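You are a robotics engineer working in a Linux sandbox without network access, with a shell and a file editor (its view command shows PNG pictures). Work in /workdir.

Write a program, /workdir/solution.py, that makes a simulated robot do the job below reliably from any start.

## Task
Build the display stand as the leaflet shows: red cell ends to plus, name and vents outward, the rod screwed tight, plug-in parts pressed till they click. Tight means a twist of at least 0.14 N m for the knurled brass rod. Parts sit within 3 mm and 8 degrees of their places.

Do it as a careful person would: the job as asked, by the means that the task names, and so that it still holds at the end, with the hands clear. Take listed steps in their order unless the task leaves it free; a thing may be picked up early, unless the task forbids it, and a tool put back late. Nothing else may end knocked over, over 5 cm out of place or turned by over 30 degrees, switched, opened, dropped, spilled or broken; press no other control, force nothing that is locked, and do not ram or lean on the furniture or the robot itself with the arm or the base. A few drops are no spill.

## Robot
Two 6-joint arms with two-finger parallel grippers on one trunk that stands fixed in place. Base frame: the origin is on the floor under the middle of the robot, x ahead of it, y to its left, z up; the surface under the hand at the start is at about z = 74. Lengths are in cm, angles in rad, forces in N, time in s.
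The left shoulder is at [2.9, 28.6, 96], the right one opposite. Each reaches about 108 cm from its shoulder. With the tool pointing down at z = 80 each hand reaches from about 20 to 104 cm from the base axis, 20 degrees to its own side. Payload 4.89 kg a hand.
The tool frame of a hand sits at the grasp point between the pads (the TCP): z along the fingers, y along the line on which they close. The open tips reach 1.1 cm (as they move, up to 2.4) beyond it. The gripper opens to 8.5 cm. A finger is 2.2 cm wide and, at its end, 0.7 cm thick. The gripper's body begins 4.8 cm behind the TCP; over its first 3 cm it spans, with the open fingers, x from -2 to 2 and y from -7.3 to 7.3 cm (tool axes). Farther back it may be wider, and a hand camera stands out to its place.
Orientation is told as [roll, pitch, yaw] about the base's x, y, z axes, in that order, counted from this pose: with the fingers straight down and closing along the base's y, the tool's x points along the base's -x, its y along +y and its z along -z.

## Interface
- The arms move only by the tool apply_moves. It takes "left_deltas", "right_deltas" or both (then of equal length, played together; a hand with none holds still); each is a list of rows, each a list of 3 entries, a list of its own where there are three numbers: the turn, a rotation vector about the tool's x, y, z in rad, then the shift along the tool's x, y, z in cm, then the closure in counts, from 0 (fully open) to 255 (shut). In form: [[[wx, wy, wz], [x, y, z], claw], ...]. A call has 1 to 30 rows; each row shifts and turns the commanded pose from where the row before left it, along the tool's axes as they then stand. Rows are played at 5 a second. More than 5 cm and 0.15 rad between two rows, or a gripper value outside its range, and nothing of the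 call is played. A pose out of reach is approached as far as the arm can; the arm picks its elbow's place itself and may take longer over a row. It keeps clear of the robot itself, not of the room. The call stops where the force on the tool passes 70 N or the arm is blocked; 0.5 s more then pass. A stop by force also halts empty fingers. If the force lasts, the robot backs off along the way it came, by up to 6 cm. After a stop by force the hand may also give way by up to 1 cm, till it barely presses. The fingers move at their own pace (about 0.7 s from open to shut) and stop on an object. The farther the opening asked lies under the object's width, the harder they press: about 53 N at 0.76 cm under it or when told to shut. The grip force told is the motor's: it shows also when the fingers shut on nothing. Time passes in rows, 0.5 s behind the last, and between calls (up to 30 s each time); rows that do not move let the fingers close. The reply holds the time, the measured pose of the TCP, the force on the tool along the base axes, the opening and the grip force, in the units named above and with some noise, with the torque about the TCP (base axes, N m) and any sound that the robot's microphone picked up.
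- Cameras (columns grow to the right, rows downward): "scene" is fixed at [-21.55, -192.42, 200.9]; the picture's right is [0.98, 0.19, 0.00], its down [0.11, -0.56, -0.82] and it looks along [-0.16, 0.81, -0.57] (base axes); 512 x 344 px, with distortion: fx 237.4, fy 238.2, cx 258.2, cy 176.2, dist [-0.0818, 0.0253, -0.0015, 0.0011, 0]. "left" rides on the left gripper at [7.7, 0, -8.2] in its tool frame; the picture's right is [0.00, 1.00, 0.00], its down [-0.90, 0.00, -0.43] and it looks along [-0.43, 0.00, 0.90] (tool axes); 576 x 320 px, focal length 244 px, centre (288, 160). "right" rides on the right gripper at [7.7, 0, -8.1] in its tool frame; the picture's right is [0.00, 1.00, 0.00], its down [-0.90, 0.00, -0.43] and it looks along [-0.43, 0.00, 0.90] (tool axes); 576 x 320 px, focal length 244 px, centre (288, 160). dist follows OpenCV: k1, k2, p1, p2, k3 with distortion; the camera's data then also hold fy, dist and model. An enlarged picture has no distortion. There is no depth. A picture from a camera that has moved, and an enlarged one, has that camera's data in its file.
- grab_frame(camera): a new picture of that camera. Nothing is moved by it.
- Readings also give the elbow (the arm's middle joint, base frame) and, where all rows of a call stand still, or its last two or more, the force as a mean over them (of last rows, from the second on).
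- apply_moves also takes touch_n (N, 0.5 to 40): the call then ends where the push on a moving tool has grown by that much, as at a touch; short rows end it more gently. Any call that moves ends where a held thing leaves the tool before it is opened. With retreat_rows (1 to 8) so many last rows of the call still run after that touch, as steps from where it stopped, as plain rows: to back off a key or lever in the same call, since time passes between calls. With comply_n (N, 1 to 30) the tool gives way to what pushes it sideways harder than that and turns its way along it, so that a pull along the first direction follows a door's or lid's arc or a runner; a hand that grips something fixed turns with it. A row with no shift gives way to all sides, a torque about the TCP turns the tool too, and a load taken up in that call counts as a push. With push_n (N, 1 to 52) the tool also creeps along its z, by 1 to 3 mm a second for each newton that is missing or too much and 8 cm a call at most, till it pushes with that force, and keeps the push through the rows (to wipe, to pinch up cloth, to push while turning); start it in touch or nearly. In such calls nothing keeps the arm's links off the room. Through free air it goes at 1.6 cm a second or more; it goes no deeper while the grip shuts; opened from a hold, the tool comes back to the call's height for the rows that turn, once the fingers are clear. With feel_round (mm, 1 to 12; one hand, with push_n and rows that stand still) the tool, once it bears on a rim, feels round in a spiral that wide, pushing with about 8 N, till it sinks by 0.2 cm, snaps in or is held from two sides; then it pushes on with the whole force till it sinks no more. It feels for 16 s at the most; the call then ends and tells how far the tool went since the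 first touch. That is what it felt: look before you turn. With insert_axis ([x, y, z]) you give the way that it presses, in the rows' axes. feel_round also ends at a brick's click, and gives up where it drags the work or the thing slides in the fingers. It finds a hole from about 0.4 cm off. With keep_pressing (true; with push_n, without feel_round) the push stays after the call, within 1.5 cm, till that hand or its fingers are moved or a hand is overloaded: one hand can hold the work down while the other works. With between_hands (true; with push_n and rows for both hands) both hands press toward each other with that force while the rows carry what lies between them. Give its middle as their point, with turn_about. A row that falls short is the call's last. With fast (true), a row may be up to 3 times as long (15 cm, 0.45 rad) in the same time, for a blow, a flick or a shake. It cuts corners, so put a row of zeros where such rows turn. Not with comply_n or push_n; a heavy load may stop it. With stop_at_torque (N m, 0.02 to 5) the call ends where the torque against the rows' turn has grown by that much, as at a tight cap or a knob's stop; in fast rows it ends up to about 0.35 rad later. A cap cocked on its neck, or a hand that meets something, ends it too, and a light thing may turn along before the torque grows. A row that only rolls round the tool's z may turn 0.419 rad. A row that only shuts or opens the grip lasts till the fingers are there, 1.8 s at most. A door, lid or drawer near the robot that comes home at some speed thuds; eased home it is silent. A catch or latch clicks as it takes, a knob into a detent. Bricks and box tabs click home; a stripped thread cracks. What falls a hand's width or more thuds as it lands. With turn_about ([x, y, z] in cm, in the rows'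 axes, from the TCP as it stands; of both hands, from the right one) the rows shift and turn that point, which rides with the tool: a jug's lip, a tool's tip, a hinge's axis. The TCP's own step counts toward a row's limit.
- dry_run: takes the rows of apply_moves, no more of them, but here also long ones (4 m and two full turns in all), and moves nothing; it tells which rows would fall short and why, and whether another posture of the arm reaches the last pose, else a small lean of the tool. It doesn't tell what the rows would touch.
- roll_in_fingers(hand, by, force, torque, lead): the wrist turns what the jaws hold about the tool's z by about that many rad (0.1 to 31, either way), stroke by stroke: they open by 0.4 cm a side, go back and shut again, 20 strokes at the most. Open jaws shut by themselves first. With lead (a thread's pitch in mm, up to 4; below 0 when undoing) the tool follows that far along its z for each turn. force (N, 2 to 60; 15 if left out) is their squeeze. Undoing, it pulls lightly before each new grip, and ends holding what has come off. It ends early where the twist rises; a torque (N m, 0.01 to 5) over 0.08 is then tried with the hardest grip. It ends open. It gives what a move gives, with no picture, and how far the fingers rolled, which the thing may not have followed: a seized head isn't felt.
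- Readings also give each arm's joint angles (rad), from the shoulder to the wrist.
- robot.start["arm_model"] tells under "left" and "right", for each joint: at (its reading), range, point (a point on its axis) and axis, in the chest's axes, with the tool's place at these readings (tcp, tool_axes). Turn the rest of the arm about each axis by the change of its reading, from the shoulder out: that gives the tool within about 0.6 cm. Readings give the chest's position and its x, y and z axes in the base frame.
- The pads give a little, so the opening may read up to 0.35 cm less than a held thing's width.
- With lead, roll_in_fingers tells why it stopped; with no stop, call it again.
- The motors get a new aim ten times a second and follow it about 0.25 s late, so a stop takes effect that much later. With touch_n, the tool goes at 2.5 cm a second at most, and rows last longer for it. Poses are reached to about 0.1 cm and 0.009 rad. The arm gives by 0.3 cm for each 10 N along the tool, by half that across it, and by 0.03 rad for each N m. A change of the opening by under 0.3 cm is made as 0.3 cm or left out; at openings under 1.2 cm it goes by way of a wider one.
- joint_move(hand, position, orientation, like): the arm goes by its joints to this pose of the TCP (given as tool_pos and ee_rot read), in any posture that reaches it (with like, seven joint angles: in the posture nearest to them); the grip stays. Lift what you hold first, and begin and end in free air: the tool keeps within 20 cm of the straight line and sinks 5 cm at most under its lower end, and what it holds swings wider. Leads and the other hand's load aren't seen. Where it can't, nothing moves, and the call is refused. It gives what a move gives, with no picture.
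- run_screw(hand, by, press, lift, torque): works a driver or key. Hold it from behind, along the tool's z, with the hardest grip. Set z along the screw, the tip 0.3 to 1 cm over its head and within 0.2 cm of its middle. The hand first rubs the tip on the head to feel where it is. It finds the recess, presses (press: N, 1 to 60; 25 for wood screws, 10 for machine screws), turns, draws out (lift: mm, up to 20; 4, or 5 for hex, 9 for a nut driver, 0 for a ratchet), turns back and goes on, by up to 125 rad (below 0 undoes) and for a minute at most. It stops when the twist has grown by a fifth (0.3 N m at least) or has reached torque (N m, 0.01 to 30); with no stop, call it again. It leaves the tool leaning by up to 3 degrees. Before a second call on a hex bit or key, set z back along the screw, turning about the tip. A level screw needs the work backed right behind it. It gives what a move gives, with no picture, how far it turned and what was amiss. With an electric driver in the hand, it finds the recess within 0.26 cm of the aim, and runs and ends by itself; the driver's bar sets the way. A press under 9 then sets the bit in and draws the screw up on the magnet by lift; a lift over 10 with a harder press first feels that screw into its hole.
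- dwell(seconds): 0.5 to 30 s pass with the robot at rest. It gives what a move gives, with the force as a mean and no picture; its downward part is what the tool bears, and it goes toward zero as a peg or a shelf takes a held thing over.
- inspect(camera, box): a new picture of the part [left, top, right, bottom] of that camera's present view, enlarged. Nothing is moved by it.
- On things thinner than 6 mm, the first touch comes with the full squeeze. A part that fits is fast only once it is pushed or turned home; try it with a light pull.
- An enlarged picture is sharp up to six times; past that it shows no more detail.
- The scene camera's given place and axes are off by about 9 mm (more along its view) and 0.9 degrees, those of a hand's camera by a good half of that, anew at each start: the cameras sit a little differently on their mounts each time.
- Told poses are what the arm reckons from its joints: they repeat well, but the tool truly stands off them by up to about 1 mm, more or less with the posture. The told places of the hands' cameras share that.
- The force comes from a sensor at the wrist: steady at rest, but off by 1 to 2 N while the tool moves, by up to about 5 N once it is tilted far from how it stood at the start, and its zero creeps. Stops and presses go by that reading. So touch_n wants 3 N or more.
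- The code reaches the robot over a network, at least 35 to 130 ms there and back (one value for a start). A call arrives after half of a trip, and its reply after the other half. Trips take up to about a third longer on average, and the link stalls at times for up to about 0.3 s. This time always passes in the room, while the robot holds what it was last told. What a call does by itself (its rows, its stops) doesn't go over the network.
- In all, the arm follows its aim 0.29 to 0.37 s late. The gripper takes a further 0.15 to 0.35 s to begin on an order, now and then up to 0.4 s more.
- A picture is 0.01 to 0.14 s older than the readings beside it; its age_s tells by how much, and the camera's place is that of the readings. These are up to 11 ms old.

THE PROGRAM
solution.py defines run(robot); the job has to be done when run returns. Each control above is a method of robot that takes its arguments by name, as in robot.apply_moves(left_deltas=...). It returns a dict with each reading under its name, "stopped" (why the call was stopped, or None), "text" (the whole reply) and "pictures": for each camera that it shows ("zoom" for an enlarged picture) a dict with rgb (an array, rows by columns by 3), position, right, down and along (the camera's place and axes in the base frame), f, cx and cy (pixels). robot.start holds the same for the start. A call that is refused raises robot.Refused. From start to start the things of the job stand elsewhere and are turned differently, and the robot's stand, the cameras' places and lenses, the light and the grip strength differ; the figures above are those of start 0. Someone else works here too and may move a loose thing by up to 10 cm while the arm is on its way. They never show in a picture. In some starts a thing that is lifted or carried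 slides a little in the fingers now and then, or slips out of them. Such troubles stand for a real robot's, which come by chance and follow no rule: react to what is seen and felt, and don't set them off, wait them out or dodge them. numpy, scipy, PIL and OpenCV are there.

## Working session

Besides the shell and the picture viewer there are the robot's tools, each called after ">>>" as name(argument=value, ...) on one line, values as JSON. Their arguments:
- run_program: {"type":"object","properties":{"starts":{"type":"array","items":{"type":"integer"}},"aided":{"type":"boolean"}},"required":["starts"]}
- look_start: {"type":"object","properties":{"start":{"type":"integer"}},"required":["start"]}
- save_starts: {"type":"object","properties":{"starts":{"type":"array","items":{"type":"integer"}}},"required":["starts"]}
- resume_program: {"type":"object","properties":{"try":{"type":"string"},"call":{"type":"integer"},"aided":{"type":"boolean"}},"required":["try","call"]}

Start 0 reads:
time: 0.0
left_tool_pos: [53.31, 17.35, 109.08]
left_ee_rot: [0.0, 0.0, 0.0]
left_force: [-0.1, 0.2, 0.1]
left_wrist_torque: [-0.03, -0.02, 0.0]
left_width: 8.53
left_gripper_force: 0.1
left_joint angles: [0.227, 0.065, 0.0, 1.637, 1.702, 1.571, 0.227]
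left_elbow: [8.5, 40.7, 138.41]
right_tool_pos: [50.4, -24.6, 108.54]
right_ee_rot: [0.0, 0.0, 0.0]
right_force: [-0.1, 0.1, 0.0]
right_wrist_torque: [-0.01, -0.01, 0.0]
right_width: 8.53
right_gripper_force: 0.0
right_joint angles: [0.089, -0.072, 0.0, 1.787, 1.716, 1.571, 0.089]
right_elbow: [2.91, -41.59, 138.41]
chest position: [0.01, -0.0, 96.01]
chest axes: [[1.0, 0.0, 0.0], [0.0, 1.0, 0.0], [0.0, 0.0, 1.0]]
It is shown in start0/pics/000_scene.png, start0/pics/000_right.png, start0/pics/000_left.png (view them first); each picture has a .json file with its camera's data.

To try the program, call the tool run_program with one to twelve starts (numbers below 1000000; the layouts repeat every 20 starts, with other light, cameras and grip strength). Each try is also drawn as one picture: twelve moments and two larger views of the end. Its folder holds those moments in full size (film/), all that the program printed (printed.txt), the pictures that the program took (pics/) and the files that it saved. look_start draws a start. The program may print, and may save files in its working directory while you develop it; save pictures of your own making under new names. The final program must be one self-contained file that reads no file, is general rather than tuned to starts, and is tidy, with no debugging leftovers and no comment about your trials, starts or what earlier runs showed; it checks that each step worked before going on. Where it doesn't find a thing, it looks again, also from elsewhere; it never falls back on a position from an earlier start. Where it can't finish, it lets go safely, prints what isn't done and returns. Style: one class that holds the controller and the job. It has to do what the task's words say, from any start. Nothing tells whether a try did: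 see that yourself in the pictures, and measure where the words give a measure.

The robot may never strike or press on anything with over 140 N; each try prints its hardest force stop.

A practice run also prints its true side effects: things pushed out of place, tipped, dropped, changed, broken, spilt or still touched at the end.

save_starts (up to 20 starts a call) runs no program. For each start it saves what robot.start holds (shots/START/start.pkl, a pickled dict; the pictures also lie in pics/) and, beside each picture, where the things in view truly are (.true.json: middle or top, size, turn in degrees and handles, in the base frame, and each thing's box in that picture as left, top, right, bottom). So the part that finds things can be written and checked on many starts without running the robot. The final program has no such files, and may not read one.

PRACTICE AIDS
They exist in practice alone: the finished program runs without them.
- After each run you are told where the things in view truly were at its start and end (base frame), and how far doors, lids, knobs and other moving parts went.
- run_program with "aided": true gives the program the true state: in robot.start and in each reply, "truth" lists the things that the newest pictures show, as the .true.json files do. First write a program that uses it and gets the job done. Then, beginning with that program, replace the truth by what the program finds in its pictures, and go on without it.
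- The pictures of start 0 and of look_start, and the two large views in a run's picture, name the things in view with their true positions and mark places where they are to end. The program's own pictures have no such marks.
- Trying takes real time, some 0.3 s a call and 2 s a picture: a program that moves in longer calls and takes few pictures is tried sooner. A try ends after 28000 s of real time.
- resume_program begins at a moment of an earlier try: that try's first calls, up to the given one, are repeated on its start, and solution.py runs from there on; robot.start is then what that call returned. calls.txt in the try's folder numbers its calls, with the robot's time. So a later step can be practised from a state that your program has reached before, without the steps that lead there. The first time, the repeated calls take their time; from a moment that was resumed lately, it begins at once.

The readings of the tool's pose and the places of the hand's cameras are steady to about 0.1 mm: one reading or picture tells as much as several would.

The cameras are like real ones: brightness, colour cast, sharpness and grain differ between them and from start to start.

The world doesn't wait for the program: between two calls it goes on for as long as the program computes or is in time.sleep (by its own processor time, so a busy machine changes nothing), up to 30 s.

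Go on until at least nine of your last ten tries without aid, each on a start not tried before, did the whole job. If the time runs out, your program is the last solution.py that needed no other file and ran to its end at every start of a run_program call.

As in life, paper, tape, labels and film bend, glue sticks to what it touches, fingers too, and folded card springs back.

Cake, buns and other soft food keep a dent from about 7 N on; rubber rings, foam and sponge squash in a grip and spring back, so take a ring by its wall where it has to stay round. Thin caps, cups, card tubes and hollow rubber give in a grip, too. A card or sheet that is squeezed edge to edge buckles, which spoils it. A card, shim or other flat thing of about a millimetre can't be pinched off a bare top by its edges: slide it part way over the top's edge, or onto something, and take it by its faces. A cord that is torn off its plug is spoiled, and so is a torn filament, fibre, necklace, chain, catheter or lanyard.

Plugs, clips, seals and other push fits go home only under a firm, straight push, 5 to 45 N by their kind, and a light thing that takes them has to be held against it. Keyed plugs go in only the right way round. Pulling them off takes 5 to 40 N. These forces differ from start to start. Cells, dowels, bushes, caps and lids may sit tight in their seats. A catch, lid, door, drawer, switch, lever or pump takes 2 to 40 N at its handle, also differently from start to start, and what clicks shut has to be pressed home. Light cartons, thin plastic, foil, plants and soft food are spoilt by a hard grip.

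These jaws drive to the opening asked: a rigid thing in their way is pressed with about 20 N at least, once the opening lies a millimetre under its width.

```bash
cd /workdir; ls -laR . | head -50; for f in start0/pics/*.json; do echo $f; cat $f; echo; done; nproc; free -g; python3 -c "import numpy, scipy, cv2, PIL; print(numpy.__version__, scipy.__version__, cv2.__version__, PIL.__version__)"
```

```text
.:
total 16
drwxr-xr-x  4 agent agent 4096 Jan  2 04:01 .
drwxr-xr-x 22 root  root  4096 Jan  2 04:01 ..
drwxr-xr-x  2 agent agent 4096 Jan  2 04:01 pics
drwxr-xr-x  3 agent agent 4096 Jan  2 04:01 start0

./pics:
total 8
drwxr-xr-x 2 agent agent 4096 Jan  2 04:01 .
drwxr-xr-x 4 agent agent 4096 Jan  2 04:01 ..

./start0:
total 12
drwxr-xr-x 3 agent agent 4096 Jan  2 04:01 .
drwxr-xr-x 4 agent agent 4096 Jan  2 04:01 ..
drwxr-xr-x 2 agent agent 4096 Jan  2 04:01 pics

./start0/pics:
total 812
drwxr-xr-x 2 agent agent   4096 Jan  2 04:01 .
drwxr-xr-x 3 agent agent   4096 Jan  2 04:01 ..
-rw-r--r-- 1 agent agent    188 Jan  1  1970 000_left.json
-rw-r--r-- 1 agent agent 270443 Jan  1  1970 000_left.png
-rw-r--r-- 1 agent agent    194 Jan  1  1970 000_right.json
-rw-r--r-- 1 agent agent 274210 Jan  1  1970 000_right.png
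-rw-r--r-- 1 agent agent    275 Jan  1  1970 000_scene.json
-rw-r--r-- 1 agent agent 261018 Jan  1  1970 000_scene.png
start0/pics/000_left.json
{"position": [45.49, 17.37, 117.14], "right": [0.001, 1.0, 0.0006], "down": [0.9028, -0.0011, 0.43], "along": [0.43, 0.0002, -0.9028], "f": 244.1, "cx": 288.0, "cy": 160.0, "age_s": 0.082}
start0/pics/000_right.json
{"position": [42.67, -24.69, 116.64], "right": [0.0011, 1.0, 0.0007], "down": [0.9029, -0.0013, 0.4299], "along": [0.4299, 0.0001, -0.9029], "f": 244.1, "cx": 288.0, "cy": 160.0, "age_s": 0.082}
start0/pics/000_scene.json
{"position": [-21.55, -192.42, 200.9], "right": [0.9819, 0.1894, 0.0], "down": [0.1075, -0.5571, -0.8234], "along": [-0.156, 0.8085, -0.5674], "f": 237.4, "cx": 258.2, "cy": 176.2, "fy": 238.2, "dist": [-0.0818, 0.0253, -0.0015, 0.0011, 0], "model": "radial", "age_s": 0.096}
2
               total        used        free      shared  buff/cache   available
Mem:               3           0           3           0           0           3
Swap:              0           0           0
2.3.5 1.16.1 4.12.0 12.3.0
```

View /workdir/start0/pics/000_scene.png

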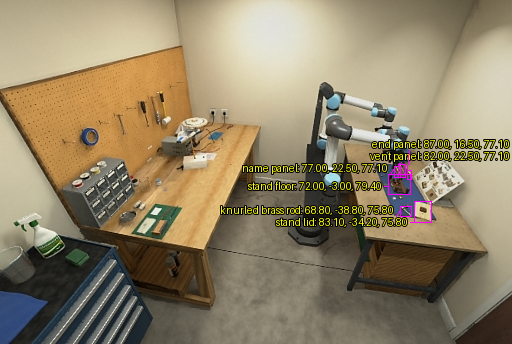

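View /workdir/start0/pics/000_right.png

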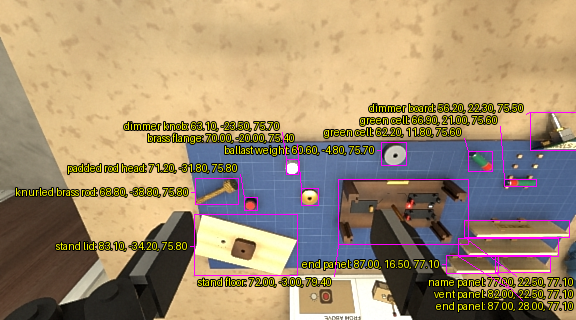

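View /workdir/start0/pics/000_left.png

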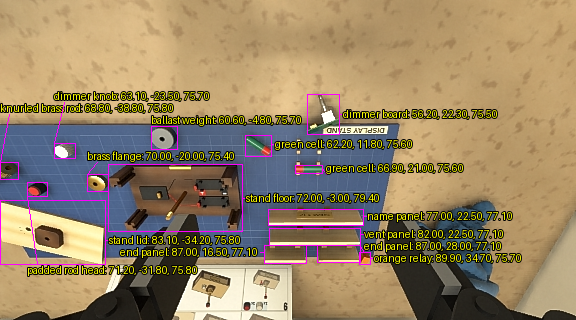

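>>> save_starts(starts=[0,1,2,3,4,5,6,7,8,9,10,11,12,13,14,15,16,17,18,19])

```text
shots/0: start.pkl, pics/000_scene.true.json, pics/000_right.true.json, pics/000_left.true.json
shots/1: start.pkl, pics/000_scene.true.json, pics/000_right.true.json, pics/000_left.true.json
shots/2: start.pkl, pics/000_scene.true.json, pics/000_right.true.json, pics/000_left.true.json
shots/3: start.pkl, pics/000_scene.true.json, pics/000_right.true.json, pics/000_left.true.json
shots/4: start.pkl, pics/000_scene.true.json, pics/000_right.true.json, pics/000_left.true.json
shots/5: start.pkl, pics/000_scene.true.json, pics/000_right.true.json, pics/000_left.true.json
shots/6: start.pkl, pics/000_scene.true.json, pics/000_right.true.json, pics/000_left.true.json
shots/7: start.pkl, pics/000_scene.true.json, pics/000_right.true.json, pics/000_left.true.json
shots/8: start.pkl, pics/000_scene.true.json, pics/000_right.true.json, pics/000_left.true.json
shots/9: start.pkl, pics/000_scene.true.json, pics/000_right.true.json, pics/000_left.true.json
shots/10: start.pkl, pics/000_scene.true.json, pics/000_right.true.json, pics/000_left.true.json
shots/11: start.pkl, pics/000_scene.true.json, pics/000_right.true.json, pics/000_left.true.json
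shots/12: start.pkl, pics/000_scene.true.json, pics/000_right.true.json, pics/000_left.true.json
shots/13: start.pkl, pics/000_scene.true.json, pics/000_right.true.json, pics/000_left.true.json
shots/14: start.pkl, pics/000_scene.true.json, pics/000_right.true.json, pics/000_left.true.json
shots/15: start.pkl, pics/000_scene.true.json, pics/000_right.true.json, pics/000_left.true.json
shots/16: start.pkl, pics/000_scene.true.json, pics/000_right.true.json, pics/000_left.true.json
shots/17: start.pkl, pics/000_scene.true.json, pics/000_right.true.json, pics/000_left.true.json
shots/18: start.pkl, pics/000_scene.true.json, pics/000_right.true.json, pics/000_left.true.json
shots/19: start.pkl, pics/000_scene.true.json, pics/000_right.true.json, pics/000_left.true.json
```

>>> look_start(start=1)

```text
time: 0.0
left_tool_pos: [60.13, 25.85, 104.23]
left_ee_rot: [0.0, 0.002, 0.002]
left_force: [0.0, 0.0, 0.3]
left_wrist_torque: [0.01, -0.01, 0.0]
left_width: 8.53
left_gripper_force: 0.0
left_joint angles: [0.051, 0.162, 0.0, 1.653, 1.815, 1.571, 0.052]
left_elbow: [12.8, 41.0, 137.9]
right_tool_pos: [63.71, -30.94, 105.63]
right_ee_rot: [0.004, 0.0, 0.0]
right_force: [0.1, -0.1, -0.2]
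right_wrist_torque: [0.01, 0.03, 0.0]
right_width: 8.53
right_gripper_force: 0.1
right_joint angles: [-0.042, 0.208, 0.0, 1.562, 1.77, 1.567, -0.042]
right_elbow: [14.8, -41.69, 137.61]
chest position: [-0.01, 0.01, 95.98]
chest axes: [[1.0, 0.0004, 0.0], [-0.0004, 1.0, 0.0], [0.0, 0.0, 1.0]]
head pan, tilt: [0.03, 0.853]
pictures: runs/002_start1/pics/000_scene.png, runs/002_start1/pics/000_right.png, runs/002_start1/pics/000_left.png
```

```bash
cd /workdir; ls shots/0 shots/0/pics; cat shots/0/pics/000_left.true.json; echo; cat shots/0/pics/000_right.true.json; python3 -c "
import pickle
d=pickle.load(open('shots/0/start.pkl','rb'))
for k,v in d.items():
    if k=='pictures':
        for c,p in v.items(): print(c,{a:(b.shape if a=='rgb' else b) for a,b in p.items()})
    else: print(k,v)
"
```

```text
shots/0:
pics
start.pkl

shots/0/pics:
000_left.json
000_left.png
000_left.true.json
000_right.json
000_right.png
000_right.true.json
000_scene.json
000_scene.png
000_scene.true.json
{"time_s": 0.0, "things": [{"name": "ballast weight", "centre": [60.6, -4.8, 75.7], "size": [4.0, 4.0, 1.6], "yaw": -97.0, "tilt": 0, "foot_top_z": [74.9, 76.5], "box": [151, 126, 177, 149]}, {"name": "name panel", "centre": [77.0, 22.5, 77.1], "size": [18.2, 0.6, 4.4], "yaw": -90.0, "tilt": 0, "foot_top_z": [74.9, 79.3], "box": [268, 209, 363, 225]}, {"name": "vent panel", "centre": [82.0, 22.5, 77.1], "size": [18.2, 0.6, 4.4], "yaw": -90.0, "tilt": 0, "foot_top_z": [74.9, 79.3], "box": [269, 228, 360, 245]}, {"name": "end panel", "centre": [87.0, 28.0, 77.1], "size": [8.7, 0.6, 4.4], "yaw": -90.0, "tilt": 0, "foot_top_z": [74.9, 79.3], "box": [317, 245, 360, 262]}, {"name": "end panel", "centre": [87.0, 16.5, 77.1], "size": [8.7, 0.6, 4.4], "yaw": -90.0, "tilt": 0, "foot_top_z": [74.9, 79.3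], "box": [264, 245, 306, 263]}, {"name": "stand lid", "centre": [83.1, -34.2, 75.8], "size": [21.0, 11.4, 1.8], "yaw": -110.0, "tilt": 0, "foot_top_z": [74.9, 76.7], "box": [0, 200, 105, 264]}, {"name": "brass flange", "centre": [70.0, -20.0, 75.4], "size": [3.4, 3.4, 1.1], "yaw": -90.0, "tilt": 0, "foot_top_z": [74.9, 76.0], "box": [87, 174, 108, 191]}, {"name": "green cell", "centre": [62.2, 11.8, 75.6], "size": [5.0, 1.4, 1.4], "yaw": 53.0, "tilt": 11, "foot_top_z": [74.8, 76.4], "box": [245, 135, 271, 156]}, {"name": "green cell", "centre": [66.9, 21.0, 75.6], "size": [5.0, 1.4, 1.4], "yaw": -90.0, "tilt": 5, "foot_top_z": [74.8, 76.4], "box": [295, 165, 322, 173]}, {"name": "dimmer board", "centre": [56.2, 22.3, 75.5], "size": [5.6, 4.0, 5.4], "yaw": -68.0, "tilt": 118, "foot_top_z": [72.4, 78.5], "box": [307, 94, 339, 134]}, {"name": "orange relay", "centre": [89.9, 34.7, 75.7], "size": [1.9, 1.5, 1.6], "yaw": -15.0, "tilt": 0, "foot_top_z": [74.9, 76.5], "box": [359, 252, 370, 264]}, {"name": "knurled brass rod", "centre": [68.8, -38.8, 75.8], "size": [2.6, 2.6, 9.8], "yaw": 4.0, "tilt": 96, "foot_top_z": [73.8, 77.8], "box": [0, 162, 18, 179]}, {"name": "padded rod head", "centre": [71.2, -31.8, 75.8], "size": [2.4, 2.4, 1.8], "yaw": -154.0, "tilt": 0, "foot_top_z": [74.9, 76.6], "box": [27, 182, 47, 196]}, {"name": "dimmer knob", "centre": [63.1, -23.5, 75.7], "size": [2.4, 2.4, 1.6], "yaw": 113.0, "tilt": 0, "foot_top_z": [74.9, 76.5], "box": [54, 143, 75, 158]}, {"name": "stand floor", "centre": [72.0, -3.0, 79.4], "size": [21.0, 11.4, 9.0], "yaw": -90.0, "tilt": 0, "foot_top_z": [74.9, 83.9], "box": [108, 164, 242, 231]}]}
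{"time_s": 0.0, "things": [{"name": "ballast weight", "centre": [60.6, -4.8, 75.7], "size": [4.0, 4.0, 1.6], "yaw": -97.0, "tilt": 0, "foot_top_z": [74.9, 76.5], "box": [381, 142, 406, 165]}, {"name": "name panel", "centre": [77.0, 22.5, 77.1], "size": [18.2, 0.6, 4.4], "yaw": -90.0, "tilt": 0, "foot_top_z": [74.9, 79.3], "box": [464, 220, 569, 237]}, {"name": "vent panel", "centre": [82.0, 22.5, 77.1], "size": [18.2, 0.6, 4.4], "yaw": -90.0, "tilt": 0, "foot_top_z": [74.9, 79.3], "box": [458, 238, 558, 256]}, {"name": "end panel", "centre": [87.0, 28.0, 77.1], "size": [8.7, 0.6, 4.4], "yaw": -90.0, "tilt": 0, "foot_top_z": [74.9, 79.3], "box": [495, 255, 550, 272]}, {"name": "end panel", "centre": [87.0, 16.5, 77.1], "size": [8.7, 0.6, 4.4], "yaw": -90.0, "tilt": 0, "foot_top_z": [74.9, 79.3], "box": [446, 255, 498, 273]}, {"name": "stand lid", "centre": [83.1, -34.2, 75.8], "size": [21.0, 11.4, 1.8], "yaw": -110.0, "tilt": 0, "foot_top_z": [74.9, 76.7], "box": [194, 214, 297, 275]}, {"name": "brass flange", "centre": [70.0, -20.0, 75.4], "size": [3.4, 3.4, 1.1], "yaw": -90.0, "tilt": 0, "foot_top_z": [74.9, 76.0], "box": [301, 188, 318, 205]}, {"name": "green cell", "centre": [62.2, 11.8, 75.6], "size": [5.0, 1.4, 1.4], "yaw": 53.0, "tilt": 11, "foot_top_z": [74.8, 76.4], "box": [468, 151, 492, 171]}, {"name": "green cell", "centre": [66.9, 21.0, 75.6], "size": [5.0, 1.4, 1.4], "yaw": -90.0, "tilt": 5, "foot_top_z": [74.8, 76.4], "box": [504, 179, 536, 186]}, {"name": "dimmer board", "centre": [56.2, 22.3, 75.5], "size": [5.6, 4.0, 5.4], "yaw": -68.0, "tilt": 118, "foot_top_z": [72.4, 78.5], "box": [530, 112, 576, 150]}, {"name": "orange relay", "centre": [89.9, 34.7, 75.7], "size": [1.9, 1.5, 1.6], "yaw": -15.0, "tilt": 0, "foot_top_z": [74.9, 76.5]}, {"name": "knurled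 brass rod", "centre": [68.8, -38.8, 75.8], "size": [2.6, 2.6, 9.8], "yaw": 4.0, "tilt": 96, "foot_top_z": [73.8, 77.8], "box": [195, 178, 238, 204]}, {"name": "padded rod head", "centre": [71.2, -31.8, 75.8], "size": [2.4, 2.4, 1.8], "yaw": -154.0, "tilt": 0, "foot_top_z": [74.9, 76.6], "box": [244, 197, 257, 210]}, {"name": "dimmer knob", "centre": [63.1, -23.5, 75.7], "size": [2.4, 2.4, 1.6], "yaw": 113.0, "tilt": 0, "foot_top_z": [74.9, 76.5], "box": [286, 159, 298, 174]}, {"name": "stand floor", "centre": [72.0, -3.0, 79.4], "size": [21.0, 11.4, 9.0], "yaw": -90.0, "tilt": 0, "foot_top_z": [74.9, 83.9], "box": [338, 179, 468, 244]}]}stopped None
text time: 0.0
left_tool_pos: [53.31, 17.35, 109.08]
left_ee_rot: [0.0, 0.0, 0.0]
left_force: [-0.1, 0.2, 0.1]
left_wrist_torque: [-0.03, -0.02, 0.0]
left_width: 8.53
left_gripper_force: 0.1
left_joint angles: [0.227, 0.065, 0.0, 1.637, 1.702, 1.571, 0.227]
left_elbow: [8.5, 40.7, 138.41]
right_tool_pos: [50.4, -24.6, 108.54]
right_ee_rot: [0.0, 0.0, 0.0]
right_force: [-0.1, 0.1, 0.0]
right_wrist_torque: [-0.01, -0.01, 0.0]
right_width: 8.53
right_gripper_force: 0.0
right_joint angles: [0.089, -0.072, 0.0, 1.787, 1.716, 1.571, 0.089]
right_elbow: [2.91, -41.59, 138.41]
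chest position: [0.01, -0.0, 96.01]
chest axes: [[1.0, 0.0, 0.0], [0.0, 1.0, 0.0], [0.0, 0.0, 1.0]]
time 0.0
left_tool_pos [53.31, 17.35, 109.08]
left_ee_rot [0.0, 0.0, 0.0]
left_force [-0.1, 0.2, 0.1]
left_wrist_torque [-0.03, -0.02, 0.0]
left_width 8.53
left_gripper_force 0.1
left_joint angles [0.227, 0.065, 0.0, 1.637, 1.702, 1.571, 0.227]
left_elbow [8.5, 40.7, 138.41]
right_tool_pos [50.4, -24.6, 108.54]
right_ee_rot [0.0, 0.0, 0.0]
right_force [-0.1, 0.1, 0.0]
right_wrist_torque [-0.01, -0.01, 0.0]
right_width 8.53
right_gripper_force 0.0
right_joint angles [0.089, -0.072, 0.0, 1.787, 1.716, 1.571, 0.089]
right_elbow [2.91, -41.59, 138.41]
chest position [0.01, -0.0, 96.01]
chest axes [[1.0, 0.0, 0.0], [0.0, 1.0, 0.0], [0.0, 0.0, 1.0]]
scene {'position': array([ -21.55, -192.42,  200.9 ]), 'right': array([0.9819, 0.1894, 0.    ]), 'down': array([ 0.1075, -0.5571, -0.8234]), 'along': array([-0.156 ,  0.8085, -0.5674]), 'f': 237.4, 'cx': 258.2, 'cy': 176.2, 'fy': 238.2, 'dist': array([-0.0818,  0.0253, -0.0015,  0.0011,  0.    ]), 'model': 'radial', 'age_s': 0.096, 'rgb': (344, 512, 3)}
right {'position': array([ 42.67, -24.69, 116.64]), 'right': array([1.1e-03, 1.0e+00, 7.0e-04]), 'down': array([ 0.9029, -0.0013,  0.4299]), 'along': array([ 4.299e-01,  1.000e-04, -9.029e-01]), 'f': 244.1, 'cx': 288.0, 'cy': 160.0, 'age_s': 0.082, 'rgb': (320, 576, 3)}
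left {'position': array([ 45.49,  17.37, 117.14]), 'right': array([1.e-03, 1.e+00, 6.e-04]), 'down': array([ 0.9028, -0.0011,  0.43  ]), 'along': array([ 4.300e-01,  2.000e-04, -9.028e-01]), 'f': 244.1, 'cx': 288.0, 'cy': 160.0, 'age_s': 0.082, 'rgb': (320, 576, 3)}
arm_model {'left': {'at': [0.22619, 0.0651, 0.00017, 1.63712, 1.70257, 1.57045, 0.22602], 'range': [[-2.96706, 2.96706], [-1.65806, 1.95477], [0.0, 0.0], [0.03491, 2.86234], [-1.15192, 4.76475], [-2.96706, 2.96706], [-3.05433, 3.05433]], 'point': [[6.0, 42.0, 0.0], [2.9, 28.55, 0.0], [2.9, 28.55, 0.0], [8.53, 40.7, 42.41], [46.41, 31.98, 37.28], [43.56, 19.61, 37.28], [53.31, 17.36, 27.28]], 'axis': [[0.0, 0.0, -1.0], [0.2243, 0.9745, 0.0], [0.0, 0.0, 0.0], [0.2243, 0.9745, 0.0], [-0.2243, -0.9745, 0.0], [0.9745, -0.2243, 0.0003], [-0.0003, 0.0004, 1.0]], 'slides': [False, False, False, False, False, False, False], 'tcp': [53.31, 17.35, 13.07], 'tool_axes': [[-1.0, 0.0002, -0.0003], [0.0002, 1.0, -0.0004], [0.0003, -0.0004, -1.0]]}, 'right': {'at': [0.08866, -0.07121, 0.0, 1.78704, 1.71566, 1.5708, 0.08901], 'range': [[-2.96706, 2.96706], [-1.65806, 1.95477], [0.0, 0.0], [0.03491, 2.86234], [-1.15192, 4.76475], [-2.96706, 2.96706], [-3.05433, 3.05433]], 'point': [[6.0, -42.0, 0.0], [4.78, -28.25, 0.0], [4.78, -28.25, 0.0], [2.92, -41.57, 42.39], [41.56, -38.14, 36.73], [40.44, -25.49, 36.73], [50.4, -24.6, 26.73]], 'axis': [[0.0, 0.0, 1.0], [-0.0886, 0.9961, 0.0], [0.0, 0.0, 0.0], [-0.0886, 0.9961, 0.0], [0.0886, -0.9961, 0.0], [-0.9961, -0.0886, 0.0001], [-0.0001, 0.0001, -1.0]], 'slides': [False, False, False, False, False, False, False], 'tcp': [50.4, -24.6, 12.53], 'tool_axes': [[-1.0, 0.0003, 0.0001], [0.0003, 1.0, 0.0001], [-0.0001, 0.0001, -1.0]]}}
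```

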